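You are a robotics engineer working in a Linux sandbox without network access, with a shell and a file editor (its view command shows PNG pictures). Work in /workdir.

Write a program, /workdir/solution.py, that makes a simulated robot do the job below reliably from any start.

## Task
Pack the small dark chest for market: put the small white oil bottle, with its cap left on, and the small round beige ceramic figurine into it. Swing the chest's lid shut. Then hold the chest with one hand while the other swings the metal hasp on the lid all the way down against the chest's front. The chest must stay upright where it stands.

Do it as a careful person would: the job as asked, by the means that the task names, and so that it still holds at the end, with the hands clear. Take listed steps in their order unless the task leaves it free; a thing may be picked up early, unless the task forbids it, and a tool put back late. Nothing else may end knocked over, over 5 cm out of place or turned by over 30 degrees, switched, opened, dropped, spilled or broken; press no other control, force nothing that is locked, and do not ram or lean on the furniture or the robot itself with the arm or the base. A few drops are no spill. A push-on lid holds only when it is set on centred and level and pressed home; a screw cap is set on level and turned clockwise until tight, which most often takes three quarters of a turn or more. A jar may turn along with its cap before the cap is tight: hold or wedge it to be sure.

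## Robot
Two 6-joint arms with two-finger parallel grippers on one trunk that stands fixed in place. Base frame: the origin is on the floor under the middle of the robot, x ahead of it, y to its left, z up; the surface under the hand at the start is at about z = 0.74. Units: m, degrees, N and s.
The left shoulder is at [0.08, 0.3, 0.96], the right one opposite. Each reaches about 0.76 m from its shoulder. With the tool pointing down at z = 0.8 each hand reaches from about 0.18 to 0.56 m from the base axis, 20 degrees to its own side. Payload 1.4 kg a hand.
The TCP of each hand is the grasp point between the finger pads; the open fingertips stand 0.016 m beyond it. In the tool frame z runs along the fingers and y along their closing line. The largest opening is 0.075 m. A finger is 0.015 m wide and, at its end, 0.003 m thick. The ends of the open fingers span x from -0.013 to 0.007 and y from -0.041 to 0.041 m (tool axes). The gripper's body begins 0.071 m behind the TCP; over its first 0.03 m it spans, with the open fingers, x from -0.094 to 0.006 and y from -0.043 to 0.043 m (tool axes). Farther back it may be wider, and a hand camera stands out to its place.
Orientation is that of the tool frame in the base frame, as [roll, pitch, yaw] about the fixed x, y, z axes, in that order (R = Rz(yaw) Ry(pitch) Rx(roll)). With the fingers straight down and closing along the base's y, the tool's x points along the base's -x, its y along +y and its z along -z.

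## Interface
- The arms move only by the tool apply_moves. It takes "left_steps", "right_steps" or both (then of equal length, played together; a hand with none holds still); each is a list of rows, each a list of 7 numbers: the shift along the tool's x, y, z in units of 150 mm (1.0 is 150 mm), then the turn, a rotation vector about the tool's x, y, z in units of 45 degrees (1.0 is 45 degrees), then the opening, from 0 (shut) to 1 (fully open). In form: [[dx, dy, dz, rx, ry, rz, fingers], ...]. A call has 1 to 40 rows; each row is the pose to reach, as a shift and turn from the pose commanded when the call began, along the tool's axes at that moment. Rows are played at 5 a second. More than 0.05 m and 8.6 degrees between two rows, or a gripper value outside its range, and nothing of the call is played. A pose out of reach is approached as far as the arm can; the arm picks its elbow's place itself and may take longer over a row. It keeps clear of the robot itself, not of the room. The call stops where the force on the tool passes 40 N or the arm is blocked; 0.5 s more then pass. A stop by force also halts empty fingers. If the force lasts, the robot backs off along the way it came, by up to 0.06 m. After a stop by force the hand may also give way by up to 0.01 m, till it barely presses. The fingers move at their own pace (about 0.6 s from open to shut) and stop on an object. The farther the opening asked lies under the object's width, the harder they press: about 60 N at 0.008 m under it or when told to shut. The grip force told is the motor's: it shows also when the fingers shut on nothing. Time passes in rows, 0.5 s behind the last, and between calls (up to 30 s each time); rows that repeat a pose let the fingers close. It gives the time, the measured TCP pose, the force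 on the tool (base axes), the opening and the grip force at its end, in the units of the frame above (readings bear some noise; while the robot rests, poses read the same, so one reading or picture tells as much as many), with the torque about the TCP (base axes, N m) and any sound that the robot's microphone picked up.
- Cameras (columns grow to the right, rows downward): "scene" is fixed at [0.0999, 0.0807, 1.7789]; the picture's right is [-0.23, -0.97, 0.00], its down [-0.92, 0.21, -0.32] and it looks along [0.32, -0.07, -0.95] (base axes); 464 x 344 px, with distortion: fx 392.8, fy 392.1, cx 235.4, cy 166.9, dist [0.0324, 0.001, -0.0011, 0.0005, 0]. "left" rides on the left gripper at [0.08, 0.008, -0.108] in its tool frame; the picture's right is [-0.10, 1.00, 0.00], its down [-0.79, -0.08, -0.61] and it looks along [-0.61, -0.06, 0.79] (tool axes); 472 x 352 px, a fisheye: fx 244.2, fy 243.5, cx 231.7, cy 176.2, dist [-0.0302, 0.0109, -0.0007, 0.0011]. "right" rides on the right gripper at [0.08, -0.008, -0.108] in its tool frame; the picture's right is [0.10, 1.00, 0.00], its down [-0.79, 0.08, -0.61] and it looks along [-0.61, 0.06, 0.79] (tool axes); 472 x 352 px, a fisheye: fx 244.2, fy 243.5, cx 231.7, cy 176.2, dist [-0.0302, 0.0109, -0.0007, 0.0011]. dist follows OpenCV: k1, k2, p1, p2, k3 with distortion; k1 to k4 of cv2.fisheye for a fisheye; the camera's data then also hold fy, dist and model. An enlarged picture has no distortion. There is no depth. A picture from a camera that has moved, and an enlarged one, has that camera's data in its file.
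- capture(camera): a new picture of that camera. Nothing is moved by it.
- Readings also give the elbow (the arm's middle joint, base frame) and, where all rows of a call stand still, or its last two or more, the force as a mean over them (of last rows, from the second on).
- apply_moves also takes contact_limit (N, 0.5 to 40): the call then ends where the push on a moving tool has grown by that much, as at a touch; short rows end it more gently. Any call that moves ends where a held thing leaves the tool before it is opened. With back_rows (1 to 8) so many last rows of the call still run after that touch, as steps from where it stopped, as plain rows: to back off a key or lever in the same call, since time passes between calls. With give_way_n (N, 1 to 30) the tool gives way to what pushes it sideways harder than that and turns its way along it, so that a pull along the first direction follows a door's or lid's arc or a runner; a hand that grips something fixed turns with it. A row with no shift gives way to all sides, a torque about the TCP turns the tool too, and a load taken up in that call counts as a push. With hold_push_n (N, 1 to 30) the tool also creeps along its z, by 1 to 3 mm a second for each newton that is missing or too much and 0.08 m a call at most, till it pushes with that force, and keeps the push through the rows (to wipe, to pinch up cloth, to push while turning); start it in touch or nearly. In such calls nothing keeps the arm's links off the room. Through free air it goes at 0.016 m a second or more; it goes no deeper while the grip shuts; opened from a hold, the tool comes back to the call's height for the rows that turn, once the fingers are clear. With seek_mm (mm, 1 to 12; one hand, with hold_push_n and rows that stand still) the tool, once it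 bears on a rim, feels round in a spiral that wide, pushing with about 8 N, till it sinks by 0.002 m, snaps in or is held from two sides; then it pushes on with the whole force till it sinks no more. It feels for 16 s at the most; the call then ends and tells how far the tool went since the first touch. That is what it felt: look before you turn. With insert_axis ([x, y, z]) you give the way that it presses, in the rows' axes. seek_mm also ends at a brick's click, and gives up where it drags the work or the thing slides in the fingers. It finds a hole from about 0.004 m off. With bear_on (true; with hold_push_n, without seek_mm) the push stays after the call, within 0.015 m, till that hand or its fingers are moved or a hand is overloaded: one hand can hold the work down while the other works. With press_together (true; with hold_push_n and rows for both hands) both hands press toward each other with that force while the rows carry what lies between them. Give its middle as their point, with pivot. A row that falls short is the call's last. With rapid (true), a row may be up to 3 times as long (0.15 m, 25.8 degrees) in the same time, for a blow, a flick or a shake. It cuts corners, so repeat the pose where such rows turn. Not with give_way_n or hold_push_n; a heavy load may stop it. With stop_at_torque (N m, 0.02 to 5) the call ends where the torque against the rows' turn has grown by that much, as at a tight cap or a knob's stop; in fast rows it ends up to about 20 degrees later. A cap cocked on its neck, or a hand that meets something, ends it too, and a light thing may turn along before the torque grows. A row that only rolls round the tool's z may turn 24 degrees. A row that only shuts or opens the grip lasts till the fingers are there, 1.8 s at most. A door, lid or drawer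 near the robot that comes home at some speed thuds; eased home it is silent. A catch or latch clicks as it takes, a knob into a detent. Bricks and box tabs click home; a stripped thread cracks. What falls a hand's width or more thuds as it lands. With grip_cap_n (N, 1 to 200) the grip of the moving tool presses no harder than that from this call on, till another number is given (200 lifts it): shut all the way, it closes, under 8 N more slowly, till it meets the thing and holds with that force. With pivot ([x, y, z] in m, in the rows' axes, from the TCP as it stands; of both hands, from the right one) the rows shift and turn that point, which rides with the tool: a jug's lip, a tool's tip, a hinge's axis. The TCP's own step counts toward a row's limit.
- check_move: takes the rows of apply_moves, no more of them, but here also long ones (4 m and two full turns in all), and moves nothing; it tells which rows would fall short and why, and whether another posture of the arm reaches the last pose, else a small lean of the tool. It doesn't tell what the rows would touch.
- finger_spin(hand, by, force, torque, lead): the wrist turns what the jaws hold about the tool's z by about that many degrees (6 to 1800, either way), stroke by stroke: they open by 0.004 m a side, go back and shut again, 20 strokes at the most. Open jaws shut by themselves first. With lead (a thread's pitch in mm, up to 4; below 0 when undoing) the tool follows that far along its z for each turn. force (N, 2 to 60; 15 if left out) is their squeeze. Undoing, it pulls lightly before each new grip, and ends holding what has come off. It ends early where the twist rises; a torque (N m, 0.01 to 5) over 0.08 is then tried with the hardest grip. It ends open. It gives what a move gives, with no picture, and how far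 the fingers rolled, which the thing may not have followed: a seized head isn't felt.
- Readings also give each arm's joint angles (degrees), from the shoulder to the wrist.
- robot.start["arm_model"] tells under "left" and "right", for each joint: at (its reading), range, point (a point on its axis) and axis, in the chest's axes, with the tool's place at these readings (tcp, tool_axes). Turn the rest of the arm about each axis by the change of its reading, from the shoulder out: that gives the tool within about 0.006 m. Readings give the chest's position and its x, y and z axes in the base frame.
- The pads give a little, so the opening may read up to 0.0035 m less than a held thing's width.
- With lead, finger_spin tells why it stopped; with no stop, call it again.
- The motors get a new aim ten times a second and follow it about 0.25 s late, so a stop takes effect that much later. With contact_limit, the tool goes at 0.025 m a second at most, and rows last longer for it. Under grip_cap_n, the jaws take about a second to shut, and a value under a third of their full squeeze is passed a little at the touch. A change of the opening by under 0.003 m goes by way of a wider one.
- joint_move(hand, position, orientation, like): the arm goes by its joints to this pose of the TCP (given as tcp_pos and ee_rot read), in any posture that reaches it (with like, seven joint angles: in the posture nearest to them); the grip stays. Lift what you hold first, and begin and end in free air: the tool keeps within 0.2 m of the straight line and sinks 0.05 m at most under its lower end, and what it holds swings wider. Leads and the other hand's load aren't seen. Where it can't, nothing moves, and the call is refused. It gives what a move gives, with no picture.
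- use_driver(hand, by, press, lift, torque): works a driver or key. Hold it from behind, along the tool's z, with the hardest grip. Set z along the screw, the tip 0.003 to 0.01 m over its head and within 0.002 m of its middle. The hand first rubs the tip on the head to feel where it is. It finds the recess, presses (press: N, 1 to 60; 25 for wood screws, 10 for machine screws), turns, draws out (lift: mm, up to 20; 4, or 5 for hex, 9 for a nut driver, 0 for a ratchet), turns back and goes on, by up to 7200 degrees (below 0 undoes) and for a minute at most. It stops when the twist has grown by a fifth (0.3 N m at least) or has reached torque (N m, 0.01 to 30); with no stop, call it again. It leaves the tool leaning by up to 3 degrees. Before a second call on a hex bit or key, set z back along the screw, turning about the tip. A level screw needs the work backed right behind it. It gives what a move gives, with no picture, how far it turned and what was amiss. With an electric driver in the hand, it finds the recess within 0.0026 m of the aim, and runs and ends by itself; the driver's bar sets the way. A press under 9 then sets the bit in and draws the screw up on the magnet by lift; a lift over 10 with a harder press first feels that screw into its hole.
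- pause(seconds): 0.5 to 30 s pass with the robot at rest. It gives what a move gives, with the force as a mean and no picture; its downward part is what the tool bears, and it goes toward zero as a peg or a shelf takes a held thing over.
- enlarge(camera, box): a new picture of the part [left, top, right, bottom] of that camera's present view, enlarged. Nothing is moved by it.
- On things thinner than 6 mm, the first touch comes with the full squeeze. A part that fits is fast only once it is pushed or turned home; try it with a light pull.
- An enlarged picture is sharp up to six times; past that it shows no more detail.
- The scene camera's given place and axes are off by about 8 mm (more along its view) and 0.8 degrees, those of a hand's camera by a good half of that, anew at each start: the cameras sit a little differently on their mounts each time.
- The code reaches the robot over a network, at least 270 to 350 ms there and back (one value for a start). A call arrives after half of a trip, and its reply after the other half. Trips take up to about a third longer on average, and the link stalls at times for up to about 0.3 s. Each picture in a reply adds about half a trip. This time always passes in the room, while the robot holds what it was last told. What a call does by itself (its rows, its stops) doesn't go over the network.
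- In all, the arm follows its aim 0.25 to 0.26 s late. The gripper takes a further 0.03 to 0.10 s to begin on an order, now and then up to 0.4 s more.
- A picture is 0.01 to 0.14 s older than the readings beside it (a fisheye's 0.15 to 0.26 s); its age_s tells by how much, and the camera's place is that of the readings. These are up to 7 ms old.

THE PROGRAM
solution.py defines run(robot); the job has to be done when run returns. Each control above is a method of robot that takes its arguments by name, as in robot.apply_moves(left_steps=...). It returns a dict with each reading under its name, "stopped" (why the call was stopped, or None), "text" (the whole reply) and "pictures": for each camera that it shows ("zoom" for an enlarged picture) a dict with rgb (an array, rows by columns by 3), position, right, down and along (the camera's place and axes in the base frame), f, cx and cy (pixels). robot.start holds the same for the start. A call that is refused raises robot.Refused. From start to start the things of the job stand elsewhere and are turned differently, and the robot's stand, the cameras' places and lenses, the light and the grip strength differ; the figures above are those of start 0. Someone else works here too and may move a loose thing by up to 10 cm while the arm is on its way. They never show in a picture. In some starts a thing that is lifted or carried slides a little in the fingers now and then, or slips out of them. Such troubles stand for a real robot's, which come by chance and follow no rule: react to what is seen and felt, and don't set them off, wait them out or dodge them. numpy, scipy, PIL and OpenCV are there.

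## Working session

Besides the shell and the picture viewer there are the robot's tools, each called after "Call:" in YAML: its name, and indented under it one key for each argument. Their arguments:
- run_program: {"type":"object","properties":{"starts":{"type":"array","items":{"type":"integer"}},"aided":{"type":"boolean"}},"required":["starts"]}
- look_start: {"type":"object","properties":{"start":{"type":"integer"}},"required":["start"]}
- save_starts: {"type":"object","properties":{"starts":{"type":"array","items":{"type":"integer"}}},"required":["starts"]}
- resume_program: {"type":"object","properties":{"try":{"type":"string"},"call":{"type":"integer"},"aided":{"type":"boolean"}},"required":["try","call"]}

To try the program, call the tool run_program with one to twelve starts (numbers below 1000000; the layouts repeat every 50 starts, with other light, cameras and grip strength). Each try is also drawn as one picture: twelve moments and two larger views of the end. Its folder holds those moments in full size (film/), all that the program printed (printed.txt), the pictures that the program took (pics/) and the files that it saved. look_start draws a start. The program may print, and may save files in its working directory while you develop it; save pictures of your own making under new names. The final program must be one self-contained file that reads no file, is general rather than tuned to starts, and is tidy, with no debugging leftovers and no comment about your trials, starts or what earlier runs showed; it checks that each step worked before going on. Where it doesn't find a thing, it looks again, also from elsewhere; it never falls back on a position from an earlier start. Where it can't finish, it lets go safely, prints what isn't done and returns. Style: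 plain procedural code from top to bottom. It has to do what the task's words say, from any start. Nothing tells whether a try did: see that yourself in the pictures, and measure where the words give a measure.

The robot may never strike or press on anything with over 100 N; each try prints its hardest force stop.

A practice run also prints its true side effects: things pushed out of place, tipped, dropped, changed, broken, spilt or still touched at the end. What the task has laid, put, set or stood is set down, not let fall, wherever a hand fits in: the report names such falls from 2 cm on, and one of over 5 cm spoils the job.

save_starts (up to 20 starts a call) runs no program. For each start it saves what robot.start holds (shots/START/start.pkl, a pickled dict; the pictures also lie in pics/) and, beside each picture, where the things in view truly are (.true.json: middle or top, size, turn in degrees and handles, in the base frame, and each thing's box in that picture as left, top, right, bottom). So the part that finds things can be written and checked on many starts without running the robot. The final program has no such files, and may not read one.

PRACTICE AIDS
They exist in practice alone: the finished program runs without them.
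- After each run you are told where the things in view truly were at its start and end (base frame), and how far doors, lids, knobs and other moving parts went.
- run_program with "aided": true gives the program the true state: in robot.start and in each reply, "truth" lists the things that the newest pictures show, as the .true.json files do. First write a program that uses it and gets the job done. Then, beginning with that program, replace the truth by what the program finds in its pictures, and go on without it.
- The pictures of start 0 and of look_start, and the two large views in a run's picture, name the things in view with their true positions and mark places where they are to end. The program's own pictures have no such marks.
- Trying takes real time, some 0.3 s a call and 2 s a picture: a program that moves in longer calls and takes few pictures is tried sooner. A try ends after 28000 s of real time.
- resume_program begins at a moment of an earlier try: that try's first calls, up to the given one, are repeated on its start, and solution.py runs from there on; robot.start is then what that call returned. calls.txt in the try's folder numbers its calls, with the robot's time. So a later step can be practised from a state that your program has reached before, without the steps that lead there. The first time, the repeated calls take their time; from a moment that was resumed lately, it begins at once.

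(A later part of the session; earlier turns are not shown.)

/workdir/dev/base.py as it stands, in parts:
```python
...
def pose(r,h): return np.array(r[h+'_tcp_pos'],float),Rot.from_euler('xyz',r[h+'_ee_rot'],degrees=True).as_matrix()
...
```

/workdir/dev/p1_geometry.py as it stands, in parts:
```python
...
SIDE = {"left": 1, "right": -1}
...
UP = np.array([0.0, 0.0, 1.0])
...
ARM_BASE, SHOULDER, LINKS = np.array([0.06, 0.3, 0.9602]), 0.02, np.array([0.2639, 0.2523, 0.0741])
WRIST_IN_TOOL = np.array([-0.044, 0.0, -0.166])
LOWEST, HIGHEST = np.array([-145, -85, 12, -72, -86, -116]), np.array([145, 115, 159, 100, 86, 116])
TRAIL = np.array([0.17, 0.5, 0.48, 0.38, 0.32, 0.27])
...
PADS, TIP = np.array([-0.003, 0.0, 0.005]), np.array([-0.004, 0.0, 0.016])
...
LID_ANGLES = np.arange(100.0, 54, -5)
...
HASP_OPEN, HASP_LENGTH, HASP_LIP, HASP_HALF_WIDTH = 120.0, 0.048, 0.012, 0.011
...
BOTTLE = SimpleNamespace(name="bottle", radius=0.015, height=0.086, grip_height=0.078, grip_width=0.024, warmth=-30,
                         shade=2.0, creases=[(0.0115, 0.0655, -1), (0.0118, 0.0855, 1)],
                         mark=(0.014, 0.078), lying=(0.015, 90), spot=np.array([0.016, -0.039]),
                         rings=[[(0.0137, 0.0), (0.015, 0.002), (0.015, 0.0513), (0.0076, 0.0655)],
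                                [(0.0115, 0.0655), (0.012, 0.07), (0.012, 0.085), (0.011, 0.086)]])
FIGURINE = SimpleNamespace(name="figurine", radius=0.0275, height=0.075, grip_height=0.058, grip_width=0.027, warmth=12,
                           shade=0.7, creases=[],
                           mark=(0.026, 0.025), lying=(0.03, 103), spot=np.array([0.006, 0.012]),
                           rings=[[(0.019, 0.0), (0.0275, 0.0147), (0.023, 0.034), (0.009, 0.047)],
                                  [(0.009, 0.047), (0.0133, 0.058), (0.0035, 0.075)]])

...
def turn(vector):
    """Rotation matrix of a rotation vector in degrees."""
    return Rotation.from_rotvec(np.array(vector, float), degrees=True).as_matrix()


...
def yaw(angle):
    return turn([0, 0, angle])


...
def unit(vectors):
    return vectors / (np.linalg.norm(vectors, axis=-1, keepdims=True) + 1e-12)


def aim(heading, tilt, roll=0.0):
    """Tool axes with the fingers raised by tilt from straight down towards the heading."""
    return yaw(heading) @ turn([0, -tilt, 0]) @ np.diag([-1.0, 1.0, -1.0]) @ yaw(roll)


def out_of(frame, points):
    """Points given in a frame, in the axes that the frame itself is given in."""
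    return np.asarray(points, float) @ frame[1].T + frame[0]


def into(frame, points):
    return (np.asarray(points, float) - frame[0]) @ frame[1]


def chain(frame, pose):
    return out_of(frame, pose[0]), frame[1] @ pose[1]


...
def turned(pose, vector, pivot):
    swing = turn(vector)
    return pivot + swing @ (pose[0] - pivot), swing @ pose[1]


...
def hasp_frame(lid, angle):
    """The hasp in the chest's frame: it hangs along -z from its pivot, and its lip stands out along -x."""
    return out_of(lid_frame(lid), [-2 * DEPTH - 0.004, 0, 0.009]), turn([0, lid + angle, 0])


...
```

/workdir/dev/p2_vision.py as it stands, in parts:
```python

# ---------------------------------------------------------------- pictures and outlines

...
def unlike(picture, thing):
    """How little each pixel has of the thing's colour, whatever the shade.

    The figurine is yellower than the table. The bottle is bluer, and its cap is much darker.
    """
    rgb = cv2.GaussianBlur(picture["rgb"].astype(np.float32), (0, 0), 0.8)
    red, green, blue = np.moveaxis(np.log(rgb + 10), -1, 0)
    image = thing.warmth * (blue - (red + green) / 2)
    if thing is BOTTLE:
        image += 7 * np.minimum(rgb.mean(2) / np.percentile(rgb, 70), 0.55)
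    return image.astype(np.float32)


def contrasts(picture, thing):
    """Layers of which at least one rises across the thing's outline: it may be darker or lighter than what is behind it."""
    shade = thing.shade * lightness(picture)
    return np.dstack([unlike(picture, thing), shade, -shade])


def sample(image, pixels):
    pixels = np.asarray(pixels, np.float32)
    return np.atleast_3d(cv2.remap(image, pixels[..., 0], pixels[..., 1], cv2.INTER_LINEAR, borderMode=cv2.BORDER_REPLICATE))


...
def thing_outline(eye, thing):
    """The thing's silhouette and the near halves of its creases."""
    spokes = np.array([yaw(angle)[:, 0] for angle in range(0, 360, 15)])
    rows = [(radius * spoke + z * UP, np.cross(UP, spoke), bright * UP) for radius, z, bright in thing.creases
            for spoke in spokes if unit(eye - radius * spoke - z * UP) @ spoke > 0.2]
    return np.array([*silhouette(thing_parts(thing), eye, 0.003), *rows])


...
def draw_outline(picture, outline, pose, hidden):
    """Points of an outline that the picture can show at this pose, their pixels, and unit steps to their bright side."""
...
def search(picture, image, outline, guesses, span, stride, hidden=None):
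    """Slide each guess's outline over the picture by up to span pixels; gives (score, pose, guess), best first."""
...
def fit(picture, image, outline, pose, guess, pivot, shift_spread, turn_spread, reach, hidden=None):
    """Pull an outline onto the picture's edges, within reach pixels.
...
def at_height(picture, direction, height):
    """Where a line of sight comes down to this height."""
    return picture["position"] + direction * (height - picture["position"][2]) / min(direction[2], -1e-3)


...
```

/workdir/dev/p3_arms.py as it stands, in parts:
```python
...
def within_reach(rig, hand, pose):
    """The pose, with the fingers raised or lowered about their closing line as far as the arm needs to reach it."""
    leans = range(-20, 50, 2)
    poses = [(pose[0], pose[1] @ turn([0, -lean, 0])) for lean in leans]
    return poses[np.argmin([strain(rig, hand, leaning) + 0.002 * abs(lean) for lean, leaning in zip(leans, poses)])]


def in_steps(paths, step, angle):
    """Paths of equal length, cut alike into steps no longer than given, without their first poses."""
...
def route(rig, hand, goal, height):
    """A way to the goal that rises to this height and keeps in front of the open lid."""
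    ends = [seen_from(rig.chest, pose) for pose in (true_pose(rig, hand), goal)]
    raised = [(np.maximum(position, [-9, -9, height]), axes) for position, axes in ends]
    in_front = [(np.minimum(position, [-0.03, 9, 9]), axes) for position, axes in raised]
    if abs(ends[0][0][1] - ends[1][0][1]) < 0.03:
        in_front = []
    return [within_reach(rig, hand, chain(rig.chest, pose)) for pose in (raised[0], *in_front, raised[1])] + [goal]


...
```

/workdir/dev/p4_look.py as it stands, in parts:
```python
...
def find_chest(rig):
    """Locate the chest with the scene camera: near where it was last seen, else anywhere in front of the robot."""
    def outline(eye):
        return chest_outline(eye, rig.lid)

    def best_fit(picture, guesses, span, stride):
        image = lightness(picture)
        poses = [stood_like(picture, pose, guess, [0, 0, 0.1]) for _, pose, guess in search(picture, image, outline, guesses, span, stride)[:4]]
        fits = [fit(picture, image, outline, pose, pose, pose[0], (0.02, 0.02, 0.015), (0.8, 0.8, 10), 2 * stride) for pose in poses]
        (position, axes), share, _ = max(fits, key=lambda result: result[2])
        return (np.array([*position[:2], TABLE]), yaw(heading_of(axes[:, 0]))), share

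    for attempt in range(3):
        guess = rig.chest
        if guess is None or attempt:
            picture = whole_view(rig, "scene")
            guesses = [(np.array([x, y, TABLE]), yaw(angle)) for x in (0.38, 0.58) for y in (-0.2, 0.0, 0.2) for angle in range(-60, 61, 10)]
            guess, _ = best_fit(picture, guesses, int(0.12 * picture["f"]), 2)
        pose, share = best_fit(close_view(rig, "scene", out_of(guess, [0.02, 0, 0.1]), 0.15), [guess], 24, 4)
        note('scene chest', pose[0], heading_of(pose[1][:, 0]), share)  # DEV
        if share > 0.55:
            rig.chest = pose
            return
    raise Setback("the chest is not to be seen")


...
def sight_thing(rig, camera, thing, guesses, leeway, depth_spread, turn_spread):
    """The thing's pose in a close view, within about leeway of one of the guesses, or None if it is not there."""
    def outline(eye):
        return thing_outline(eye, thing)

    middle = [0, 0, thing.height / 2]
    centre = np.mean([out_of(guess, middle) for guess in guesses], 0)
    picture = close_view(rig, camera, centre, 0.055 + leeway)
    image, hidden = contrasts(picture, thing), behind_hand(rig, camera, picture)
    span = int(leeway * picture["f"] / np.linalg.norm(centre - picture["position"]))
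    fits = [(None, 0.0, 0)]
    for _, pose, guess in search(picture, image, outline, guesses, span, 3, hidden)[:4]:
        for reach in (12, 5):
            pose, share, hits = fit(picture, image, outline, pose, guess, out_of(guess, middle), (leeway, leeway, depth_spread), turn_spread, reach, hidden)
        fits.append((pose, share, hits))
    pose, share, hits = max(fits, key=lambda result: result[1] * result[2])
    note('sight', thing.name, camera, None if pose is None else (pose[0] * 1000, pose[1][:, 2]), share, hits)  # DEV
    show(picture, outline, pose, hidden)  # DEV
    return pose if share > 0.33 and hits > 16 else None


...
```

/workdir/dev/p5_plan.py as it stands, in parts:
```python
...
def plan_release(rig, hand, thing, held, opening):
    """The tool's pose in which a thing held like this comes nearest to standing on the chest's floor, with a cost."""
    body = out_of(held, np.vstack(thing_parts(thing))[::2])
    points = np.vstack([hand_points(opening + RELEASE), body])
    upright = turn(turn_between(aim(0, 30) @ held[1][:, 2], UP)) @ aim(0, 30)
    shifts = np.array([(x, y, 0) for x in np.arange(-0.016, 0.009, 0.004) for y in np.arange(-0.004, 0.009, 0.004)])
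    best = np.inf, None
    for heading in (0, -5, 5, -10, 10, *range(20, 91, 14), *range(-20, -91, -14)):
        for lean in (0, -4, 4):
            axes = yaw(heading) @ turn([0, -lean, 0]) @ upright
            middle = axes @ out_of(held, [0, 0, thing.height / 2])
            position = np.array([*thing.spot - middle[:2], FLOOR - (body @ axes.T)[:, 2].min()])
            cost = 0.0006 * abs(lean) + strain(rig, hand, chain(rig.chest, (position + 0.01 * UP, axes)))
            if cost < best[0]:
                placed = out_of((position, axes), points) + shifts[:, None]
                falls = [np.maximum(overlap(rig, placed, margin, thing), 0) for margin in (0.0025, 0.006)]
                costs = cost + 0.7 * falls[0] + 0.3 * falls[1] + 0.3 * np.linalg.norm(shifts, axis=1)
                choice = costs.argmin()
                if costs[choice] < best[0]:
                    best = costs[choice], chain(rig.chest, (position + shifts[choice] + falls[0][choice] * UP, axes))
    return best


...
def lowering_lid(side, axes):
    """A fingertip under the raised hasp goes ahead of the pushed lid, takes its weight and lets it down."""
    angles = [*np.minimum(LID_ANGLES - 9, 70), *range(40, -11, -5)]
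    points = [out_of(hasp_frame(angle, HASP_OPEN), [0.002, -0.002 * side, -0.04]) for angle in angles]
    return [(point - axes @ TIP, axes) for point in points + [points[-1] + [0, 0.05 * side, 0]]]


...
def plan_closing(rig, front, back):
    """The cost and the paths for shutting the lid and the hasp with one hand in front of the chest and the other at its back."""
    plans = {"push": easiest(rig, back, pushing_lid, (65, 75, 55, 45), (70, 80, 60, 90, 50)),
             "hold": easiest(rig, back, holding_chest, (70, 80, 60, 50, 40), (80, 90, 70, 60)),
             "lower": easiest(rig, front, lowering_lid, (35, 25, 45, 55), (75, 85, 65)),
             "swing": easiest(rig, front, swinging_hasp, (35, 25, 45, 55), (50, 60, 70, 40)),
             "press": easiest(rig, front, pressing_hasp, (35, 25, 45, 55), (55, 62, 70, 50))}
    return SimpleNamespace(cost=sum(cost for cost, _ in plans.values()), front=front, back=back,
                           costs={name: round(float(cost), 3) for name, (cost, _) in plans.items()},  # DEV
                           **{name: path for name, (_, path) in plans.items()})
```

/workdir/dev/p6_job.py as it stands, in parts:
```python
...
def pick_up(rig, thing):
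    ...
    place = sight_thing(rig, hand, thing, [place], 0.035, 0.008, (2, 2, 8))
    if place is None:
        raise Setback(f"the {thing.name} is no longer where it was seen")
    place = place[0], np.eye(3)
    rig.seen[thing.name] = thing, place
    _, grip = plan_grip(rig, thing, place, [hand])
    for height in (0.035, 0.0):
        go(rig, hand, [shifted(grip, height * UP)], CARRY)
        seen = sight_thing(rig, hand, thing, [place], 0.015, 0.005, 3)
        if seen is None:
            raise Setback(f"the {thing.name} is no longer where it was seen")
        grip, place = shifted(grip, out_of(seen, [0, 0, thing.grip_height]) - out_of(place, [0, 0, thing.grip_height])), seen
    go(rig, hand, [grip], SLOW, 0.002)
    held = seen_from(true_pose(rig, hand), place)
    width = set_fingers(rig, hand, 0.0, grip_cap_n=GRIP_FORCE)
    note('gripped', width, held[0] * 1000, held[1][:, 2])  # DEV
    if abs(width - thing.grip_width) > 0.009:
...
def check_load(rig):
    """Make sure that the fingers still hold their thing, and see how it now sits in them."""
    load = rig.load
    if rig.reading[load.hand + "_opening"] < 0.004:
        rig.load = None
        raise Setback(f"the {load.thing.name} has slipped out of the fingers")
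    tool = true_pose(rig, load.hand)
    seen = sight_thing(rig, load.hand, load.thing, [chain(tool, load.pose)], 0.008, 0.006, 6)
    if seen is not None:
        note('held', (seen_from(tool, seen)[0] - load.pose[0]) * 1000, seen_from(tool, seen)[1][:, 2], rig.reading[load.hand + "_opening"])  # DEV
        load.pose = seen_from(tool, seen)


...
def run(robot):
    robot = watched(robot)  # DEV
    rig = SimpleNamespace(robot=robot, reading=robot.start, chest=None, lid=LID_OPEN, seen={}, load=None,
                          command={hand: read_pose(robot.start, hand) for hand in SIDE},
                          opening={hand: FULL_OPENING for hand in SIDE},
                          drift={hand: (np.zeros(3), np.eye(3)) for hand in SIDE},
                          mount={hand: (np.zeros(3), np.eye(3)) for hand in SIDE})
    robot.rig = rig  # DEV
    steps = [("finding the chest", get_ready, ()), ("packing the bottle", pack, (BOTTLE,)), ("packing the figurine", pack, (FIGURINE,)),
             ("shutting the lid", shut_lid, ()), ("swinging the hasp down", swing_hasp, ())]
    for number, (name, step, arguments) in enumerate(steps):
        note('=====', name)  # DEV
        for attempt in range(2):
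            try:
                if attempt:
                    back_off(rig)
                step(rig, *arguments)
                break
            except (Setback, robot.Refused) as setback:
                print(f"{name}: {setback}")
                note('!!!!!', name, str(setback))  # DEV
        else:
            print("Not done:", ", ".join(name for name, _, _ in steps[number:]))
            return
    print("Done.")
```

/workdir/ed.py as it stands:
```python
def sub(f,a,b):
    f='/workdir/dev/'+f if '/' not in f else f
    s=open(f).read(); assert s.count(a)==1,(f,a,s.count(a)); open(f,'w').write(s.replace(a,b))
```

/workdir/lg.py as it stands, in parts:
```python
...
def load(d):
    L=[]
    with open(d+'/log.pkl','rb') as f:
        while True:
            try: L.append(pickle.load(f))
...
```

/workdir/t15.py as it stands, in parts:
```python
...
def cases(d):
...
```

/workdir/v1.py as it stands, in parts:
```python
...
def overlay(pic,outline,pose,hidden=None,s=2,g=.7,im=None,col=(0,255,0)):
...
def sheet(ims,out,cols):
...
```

View /tmp/m.png

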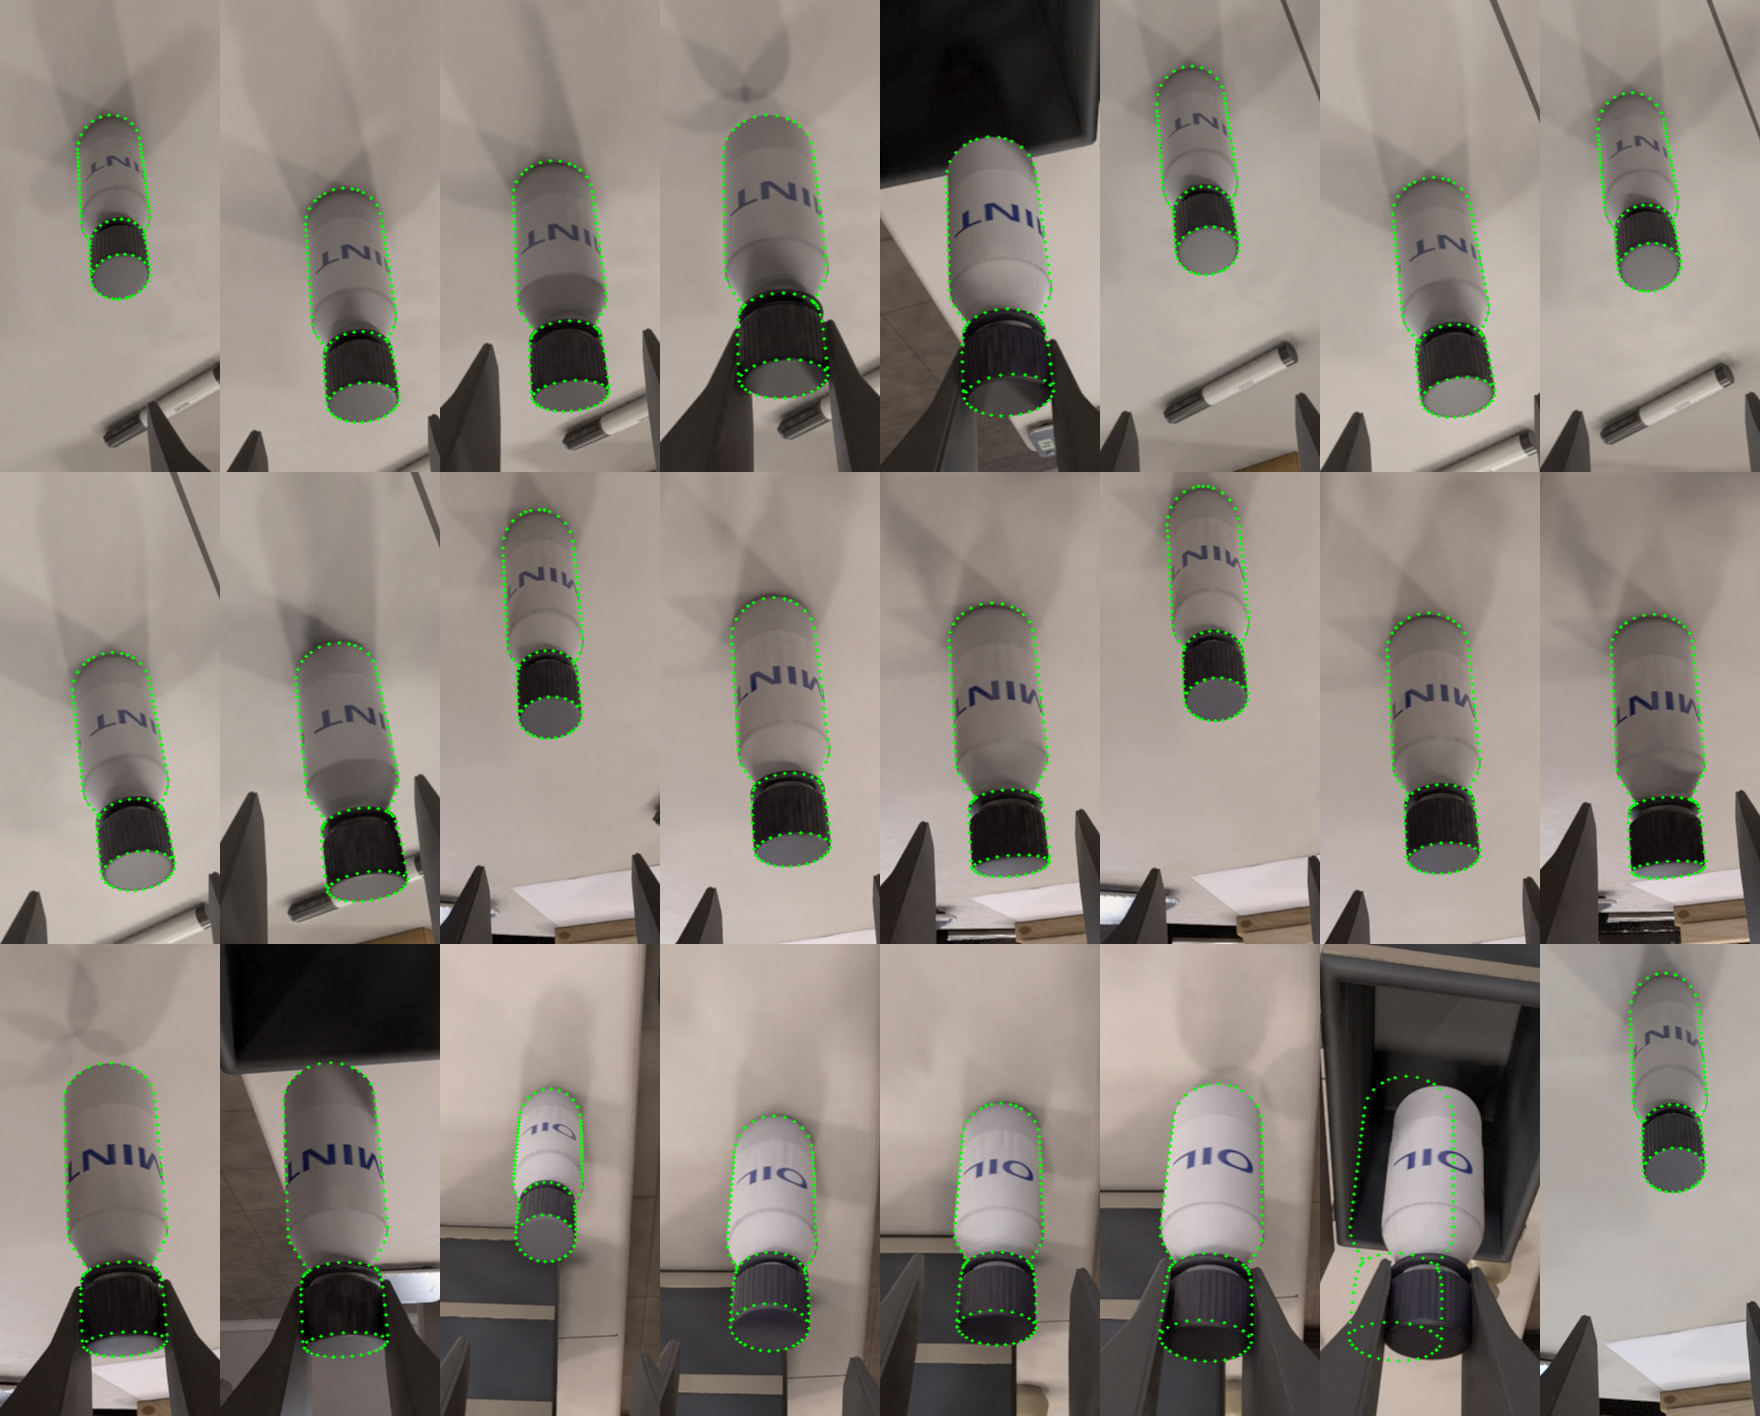

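```bash
cd /workdir; python3 - <<'EOF'
from ed import sub
sub('p4_look.py','''    for _, pose, guess in search(picture, image, outline, guesses, span, 3, hidden)[:4]:''','''    for _, pose, guess in [(0, guesses[0], guesses[0])] + search(picture, image, outline, guesses, span, 3, hidden)[:4]:''')
sub('p4_look.py','share > 0.33 and hits > 16','share > 0.48 and hits > 20')
sub('p2_vision.py','np.log(rgb + 10)','np.log(rgb + 20)')
sub('p1_geometry.py','warmth=12','warmth=14')
sub('p1_geometry.py','np.array([-145, -85, 12,','np.array([-145, -48, 12,')
sub('p3_arms.py','''    """The pose, with the fingers raised or lowered about their closing line as far as the arm needs to reach it."""
    leans = range(-20, 50, 2)
    poses = [(pose[0], pose[1] @ turn([0, -lean, 0])) for lean in leans]
''','''    """The pose, with the fingers raised or lowered as far as the arm needs to reach it."""
    leans, axis = range(-60, 51, 3), unit(np.cross(pose[0] - ARM_BASE * [1, SIDE[hand], 1], UP))
    poses = [turned(pose, lean * axis, pose[0]) for lean in leans]
''')
sub('p3_arms.py','''    return [within_reach(rig, hand, chain(rig.chest, pose)) for pose in (raised[0], *in_front, raised[1])] + [goal]
''','''    way = [chain(rig.chest, pose) for pose in (raised[0], *in_front, raised[1])]
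    return [within_reach(rig, hand, pose) for pose in way[:1] + in_steps({hand: way}, 0.06, 20)[hand]] + [goal]
''')
sub('p5_plan.py','''        for lean in (0, -4, 4):''','''        for lean in (0, -4, 4, -8, 8, -12, 12):''')
sub('p5_plan.py','''    """A fingertip under the raised hasp goes ahead of the pushed lid, takes its weight and lets it down."""
    angles = [*np.minimum(LID_ANGLES - 9, 70), *range(40, -11, -5)]
    points = [out_of(hasp_frame(angle, HASP_OPEN), [0.002, -0.002 * side, -0.04]) for angle in angles]
    return [(point - axes @ TIP, axes) for point in points + [points[-1] + [0, 0.05 * side, 0]]]
''','''    """Shut fingers, laid flat under the raised hasp, go ahead of the pushed lid, take its weight and let it down."""
    axes = axes @ yaw(-90 * side)
    angles = [*np.minimum(LID_ANGLES - 9, 70), *range(40, -11, -5)]
    points = [out_of(hasp_frame(angle, HASP_OPEN), [0.002, 0, -0.038]) for angle in angles]
    return [(point - axes @ [-0.017, 0.005 * side, 0.004], axes) for point in points + [points[-1] + [0, 0.06 * side, 0]]]
''')
sub('p5_plan.py','lowering_lid, (35, 25, 45, 55), (75, 85, 65))','lowering_lid, (48, 56, 40, 64), (85, 77, 70))')
sub('p5_plan.py','swinging_hasp, (35, 25, 45, 55)','swinging_hasp, (35, 25, 45, 55, 65)')
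sub('p5_plan.py','pressing_hasp, (35, 25, 45, 55)','pressing_hasp, (35, 25, 45, 55, 65)')
sub('p6_job.py','0.008, 0.006, 6)','0.008, 0.006, 2.5)')
sub('p6_job.py','[place], 0.015, 0.005, 3)','[place], 0.015, 0.006, 2)')
sub('p6_job.py','for attempt in range(2)','for attempt in range(3)')
EOF
python3 t15.py bottle runs/015_start3 | cut -c1-140;  python3 t15.py figurine runs/012_start0 runs/015_start* | cut -c1-140; python3 - <<'EOF'
import sys; sys.path.insert(0,'/workdir')
from v1 import *
for side in (1,-1):
    a=aim(-side*48,85)@yaw(-90*side); print(a.round(2), a@[0,0.005*side,0])
EOF
```

```text
015_start3 6 scene  [299.5 450.9 745.8] [ 0.949 -0.315] 0.301 -> [236.5 472.1 824.2] [-0.011  0.008] 0.22 0.6s
015_start3 7 scene  [ 354.8 -121.2  815.2] [ 0.014 -0.009] 0.613 -> [ 354.5 -120.8  817.2] [ 0.026 -0.022] 0.73 0.7s
015_start3 10 right  [ 356.5 -117.   814.6] [-0.009  0.029] 0.706 -> [ 355.9 -118.9  815.5] [-0.011  0.009] 0.70 0.6s
015_start3 12 right  [ 356.3 -119.4  816.7] [-0.009  0.027] 0.649 -> [ 355.8 -123.1  818.6] [-0.007 -0.01 ] 0.72 0.7s
015_start3 14 right  [ 355.3 -118.4  817. ] [-0.008  0.03 ] 0.592 -> [ 354.5 -122.9  818.9] [-0.009 -0.017] 0.75 0.5s
015_start3 18 right held [ 352.9 -121.4  846. ] [ 0.017 -0.027] 0.69 -> [ 352.5 -122.1  847.7] [ 0.018 -0.021] 0.76 0.5s
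015_start3 21 right held [420.5 -31.8 989.1] [-0.048  0.033] 0.248 -> [413.5 -25.8 985.7] [-0.002  0.088] 0.66 0.6s
012_start0 44 scene  [358.4 260.1 793.2] [0.007 0.004] 0.798 -> [358.7 260.4 795.1] [0.028 0.023] 0.85 0.3s
012_start0 47 left  [359.6 262.  798.6] [ 0.017 -0.003] 0.854 -> [359.3 262.1 798.8] [ 0.016 -0.003] 0.88 0.4s
012_start0 49 left  [359.5 262.2 799. ] [ 0.007 -0.001] 0.66 -> [359.1 262.1 799.3] [ 0.003 -0.004] 0.64 0.4s
012_start0 51 left  [360.8 262.2 798.4] [ 0.041 -0.005] 0.627 -> [359.2 262.2 799.1] [ 0.018 -0.004] 0.62 0.4s
012_start0 55 left held [353.3 263.3 825.3] [0.027 0.001] 0.639 -> [352.8 263.3 825.6] [0.021 0.004] 0.60 0.5s
012_start0 58 left held [411.4  94.7 956.6] [-0.028  0.007] 0.269 -> [407.5  95.6 960.4] [-0.04   0.009] 0.59 0.5s
015_start2 55 scene  [466.4 121.5 789.8] [0.009 0.014] 0.776 -> [467.1 122.3 790.4] [0.029 0.04 ] 0.84 0.3s
015_start2 58 left  [469.4 121.4 798. ] [0.013 0.005] 0.808 -> [469.4 121.4 798. ] [0.017 0.003] 0.76 0.4s
015_start2 60 left  [473.5 128.5 798.5] [-0.001 -0.001] 0.0099 -> [469.7 142.4 791.2] [-0.01  -0.002] 0.06 0.4s
015_start2 64 scene  [480.8 205.3 790.7] [0.004 0.003] 0.852 -> [481.  205.2 791. ] [0.01  0.006] 0.83 0.3s
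015_start2 67 left  [484.5 205.8 797.1] [0.01  0.004] 0.863 -> [484.4 205.8 797.1] [0.01  0.004] 0.86 0.4s
015_start2 70 left  [483.5 207.4 799.2] [-0.006  0.007] 0.618 -> [483.5 206.9 799.2] [-0.004 -0.005] 0.66 0.4s
015_start2 72 left  [479.2 209.1 797.7] [-0.01   0.024] 0.486 -> [480.7 207.7 798.2] [ 0.054 -0.019] 0.54 0.4s
015_start2 78 left held [479.9 209.5 820.6] [ 0.121 -0.021] 0.543 -> [476.3 210.2 821.4] [ 0.027 -0.004] 0.46 0.5s
015_start2 81 left held [420.9 -43.3 962.6] [ 0.094 -0.056] 0.499 -> [418.9 -43.2 963.9] [ 0.088 -0.059] 0.69 0.4s
015_start3 44 scene  [377.6 208.1 800.3] [ 0.006 -0.002] 0.782 -> [379.  208.3 798.4] [0.029 0.005] 0.81 0.5s
015_start3 47 right  [367.  214.1 806.9] [ 0.061 -0.004] 0.802 -> [367.3 213.8 807.2] [ 0.07  -0.003] 0.82 0.7s
015_start3 51 right  [370.4 213.1 808.3] [ 0.067 -0.001] 0.694 -> [370.2 213.  808.3] [ 0.064 -0.004] 0.69 0.7s
015_start3 53 right  [372.  209.9 807.5] [0.094 0.043] 0.64 -> [371.1 208.6 807.7] [0.072 0.011] 0.54 0.7s
015_start3 59 right held [368.2 202.7 821.5] [0.035 0.014] 0.588 -> [367.4 201.2 822.1] [0.074 0.081] 0.55 0.7s
015_start3 62 right held [427.6  20.8 959.9] [0.206 0.119] 0.554 -> [421.7  20.4 961.8] [0.059 0.094] 0.53 0.6s
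015_start4 44 scene  [332.5 208.7 799.4] [0.009 0.008] 0.829 -> [333.7 209.  798.8] [0.039 0.018] 0.92 0.4s
015_start4 47 right  [331.5 209.9 797.6] [ 0.056 -0.015] 0.741 -> [331.4 209.6 797.9] [ 0.056 -0.016] 0.74 0.5s
015_start4 49 right  [334.7 209.4 797.1] [0.063 0.001] 0.617 -> [334.3 209.1 797.2] [ 0.058 -0.001] 0.68 0.4s
015_start4 51 right  [338.8 204.5 797.1] [0.084 0.037] 0.473 -> [337.6 203.4 797.7] [0.07  0.013] 0.55 0.4s
015_start4 57 right held [334.4 195.9 814.9] [0.054 0.017] 0.445 -> [336.9 198.5 814.3] [0.113 0.08 ] 0.47 0.4s
015_start4 60 right held [424.5 -16.3 962.4] [ 0.141 -0.027] 0.427 -> [422.  -20.4 959.9] [-0.007 -0.132] 0.52 0.4s
[[-0.74 -0.06  0.67]
 [-0.67  0.06 -0.74]
 [-0.   -1.   -0.09]] [-0.00029159  0.00032385 -0.00498097]
[[-0.74  0.06  0.67]
 [ 0.67  0.06  0.74]
 [-0.    1.   -0.09]] [-0.00029159 -0.00032385 -0.00498097]
```

```bash
cd /workdir; sed -i 's/\[-0.017, 0.005 \* side, 0.004\]/[-0.017, -0.005 * side, 0.004]/' dev/p5_plan.py; cat > t16.py <<'EOF'
from t15 import *
from scipy.optimize import least_squares
TH=FIGURINE if sys.argv[1]=='figurine' else BOTTLE
V=[]
for d in sys.argv[2:]:
    for n,rig,cam,th,G,_ in cases(d):
        if th is not TH or cam=='scene': continue
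        v1.show=lambda p,o,pose,h: V.append([p,pose,h,contrasts(p,TH)])
        if sight_thing(rig,cam,th,[G],0.015,0.008,3) is None: V.pop()
def measure():
    out=[]
    for v in V:
        p,pose,h,im=v; o=lambda e:thing_outline(e,TH)
        v[1]=pose=fit(p,im,o,pose,pose,out_of(pose,[0,0,.04]),0.01,3,6,h)[0]
        pts,px,nr=draw_outline(p,o,pose,h); off=np.arange(-7,7.1,.5)
        pr=sample(im,px[:,None]+off[:,None]*nr[:,None]); st=(pr[:,6:]-pr[:,:-6]).max(2); off=off[3:-3]; k=st.argmax(1)
        ok=(st.max(1)>.6)&(k>0)&(k<len(off)-1)
        cr=np.maximum(st-.6*st.max(1)[:,None],0)*(abs(off-off[k,None])<=2)+1e-9; m=cr@off/cr.sum(1)
        mm=m*np.linalg.norm(out_of(pose,pts)-p['position'],axis=1)/p['f']*1000
        out+=[(z*1000,np.hypot(x,y)*1000,e) for (x,y,z),e in zip(pts[ok],mm[ok])]
    return np.array(out)
A=measure(); print(len(V),'views')
for z0 in np.arange(-1.5,88,3):
    s=A[(A[:,0]>=z0)&(A[:,0]<z0+3)]
    if len(s)>4: print('z %4.1f r %4.1f n %3d  res %5.2f  iqr %.2f'%(s[:,0].mean(),s[:,1].mean(),len(s),np.median(s[:,2]),np.subtract(*np.percentile(s[:,2],[75,25]))))
sheet([overlay(p,lambda e:thing_outline(e,TH),pose,None,s=2)[120:900,240:700] for p,pose,h,im in V[2:14:3]],'/tmp/m.png',4)
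EOF
python3 t16.py figurine runs/012_start0 runs/015_start*
```

```text
19 views
z  0.2 r 19.0 n 175  res  0.02  iqr 0.40
z  3.7 r 21.1 n  31  res -0.00  iqr 1.24
z  6.1 r 22.5 n  31  res  0.06  iqr 0.79
z  8.6 r 24.0 n  31  res  0.18  iqr 0.72
z 12.2 r 26.1 n  67  res -0.02  iqr 0.66
z 14.9 r 27.3 n 249  res -0.28  iqr 0.67
z 18.8 r 26.5 n  37  res -0.09  iqr 0.36
z 21.6 r 25.9 n  37  res -0.10  iqr 0.43
z 24.4 r 25.2 n  37  res -0.01  iqr 0.62
z 27.1 r 24.6 n  38  res -0.01  iqr 0.19
z 29.9 r 24.0 n  38  res  0.16  iqr 0.27
z 33.7 r 22.9 n 189  res  0.02  iqr 0.27
z 36.1 r 20.7 n  49  res  0.46  iqr 0.75
z 39.4 r 17.2 n  20  res  0.45  iqr 0.69
z 41.6 r 14.8 n  19  res  0.37  iqr 0.70
z 44.4 r 11.8 n  25  res  0.23  iqr 0.47
z 48.4 r  9.5 n  10  res  0.47  iqr 0.43
z 51.1 r 10.6 n  16  res  0.39  iqr 0.50
z 53.9 r 11.7 n  17  res  0.07  iqr 0.47
z 57.7 r 13.1 n  67  res -0.03  iqr 0.41
z 59.2 r 12.6 n  21  res  0.08  iqr 0.33
z 62.8 r 10.5 n  51  res  0.26  iqr 0.46
z 66.5 r  8.4 n  36  res  0.21  iqr 0.32
z 68.9 r  7.0 n  37  res  0.22  iqr 0.41
z 71.4 r  5.6 n  36  res  0.24  iqr 0.41
z 74.8 r  3.6 n 227  res -0.06  iqr 0.20
```

View /tmp/m.png

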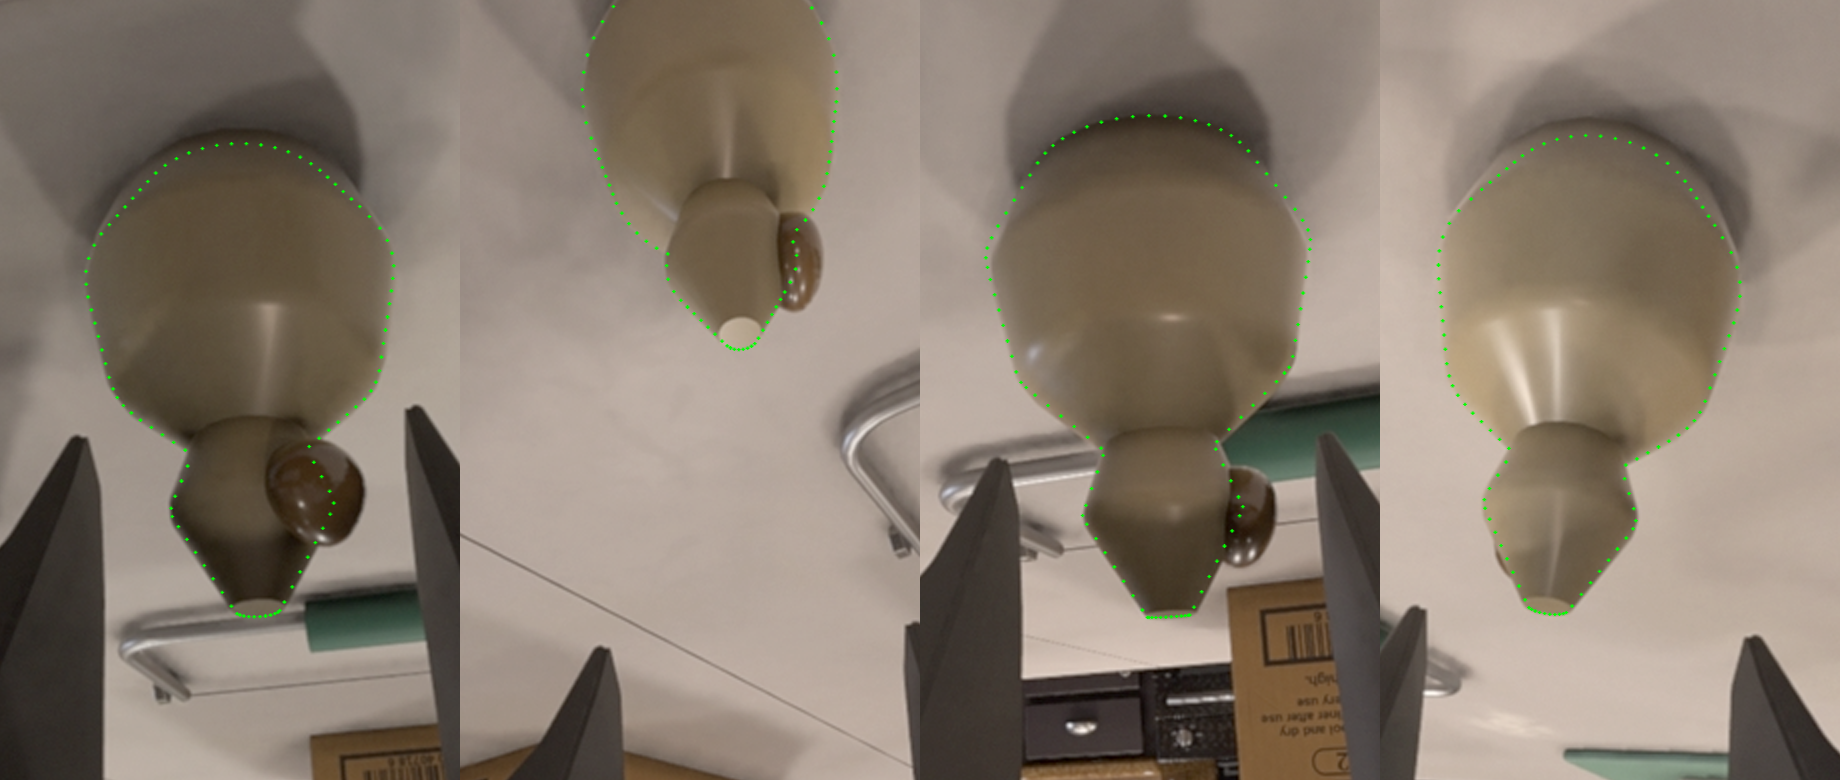

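```bash
cd /workdir; cat > t17.py <<'EOF'
from t15 import *
TH=FIGURINE
V=[]
for d in sys.argv[1:]:
    for n,rig,cam,th,G,_ in cases(d):
        if th is not TH or cam=='scene': continue
        v1.show=lambda p,o,pose,h: V.append([p,pose,h,contrasts(p,TH),G])
        if sight_thing(rig,cam,th,[G],0.015,0.008,3) is None: V.pop()
x=np.array([21.5,27.3,14.7,23.2,34.2,9.3,47,13.4,58,3.6])
def setx(x):
    x=x/1000; TH.rings=[[(x[0],0),(x[1],x[2]),(x[3],x[4]),(x[5],x[6])],[(x[5],x[6]),(x[7],x[8]),(x[9],.075)]]
def score(x,keep=False):
    setx(x); s=0
    for v in V:
        p,pose,h,im,G=v
        P,sh,_=fit(p,im,lambda e:thing_outline(e,TH),pose,(pose[0],G[1]),out_of(pose,[0,0,.04]),0.01,3,12 if keep else 5,h); s+=sh
        if keep: v[1]=P
    return s/len(V)
for r0 in (19,20.5,22,23.5):
    x[0]=r0; score(x,1); print(r0,score(x),flush=True)
x[0]=22
for step in (1,.5,.3):
    score(x,1); best=score(x)
    for i in range(len(x)):
        for sg in (1,-1):
            y=x.copy(); y[i]+=sg*step*(1 if i in(0,2,4,6,8) else .5); s=score(y)
            if s>best: best,x=s,y; break
    print(step,best,x,flush=True)
EOF
timeout 560 python3 t17.py runs/012_start0 runs/015_start*
```

```text
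19 0.665532
20.5 0.7137914
22 0.74623275
23.5 0.61392665
1 0.7543754 [22.  27.3 14.7 23.2 34.2  8.8 47.  13.9 58.   4.1]
0.5 0.7874515 [22.   27.55 15.2  23.45 33.7   9.05 47.5  13.9  58.    4.1 ]
0.3 0.8029624 [22.   27.55 15.5  23.6  33.7   9.2  47.5  13.9  58.3   4.1 ]
```

```bash
cd /workdir; python3 - <<'EOF'
from ed import sub
sub('p1_geometry.py','''rings=[[(0.019, 0.0), (0.0275, 0.0147), (0.023, 0.034), (0.009, 0.047)],
                                  [(0.009, 0.047), (0.0133, 0.058), (0.0035, 0.075)]])''','''rings=[[(0.022, 0.0), (0.0275, 0.015), (0.0235, 0.0338), (0.0093, 0.0472)],
                                  [(0.0093, 0.0472), (0.0138, 0.0584), (0.0041, 0.075)]])''')
from lg import *
ims=[]
for d in ('015_start3','015_start4','015_start2'):
    L=load('runs/'+d)
    for n,name,k,r,st in L:
        if name=='enlarge' and k['camera']=='scene' and k['box'][2]-k['box'][0] in range(52,72) and 'zoom' in r['pictures']:
            p=r['pictures']['zoom']
            if abs(into(st['chest'],at_height(p,p['along'],.84))[1])<.04: ims.append((255*(p['rgb']/255.)**.6).astype('uint8')); print(d,n,k['box'],p['f'])
sheet(ims,'/tmp/m.png',4)
EOF
```

```text
015_start3 41 [193, 146, 250, 202] 2287.7
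015_start3 44 [131, 199, 184, 252] 2419.2
015_start3 84 [194, 146, 250, 203] 2248.1
015_start4 41 [218, 125, 271, 178] 2249.9
015_start4 87 [218, 125, 270, 177] 2292.6
015_start4 129 [220, 139, 273, 192] 2249.9
```

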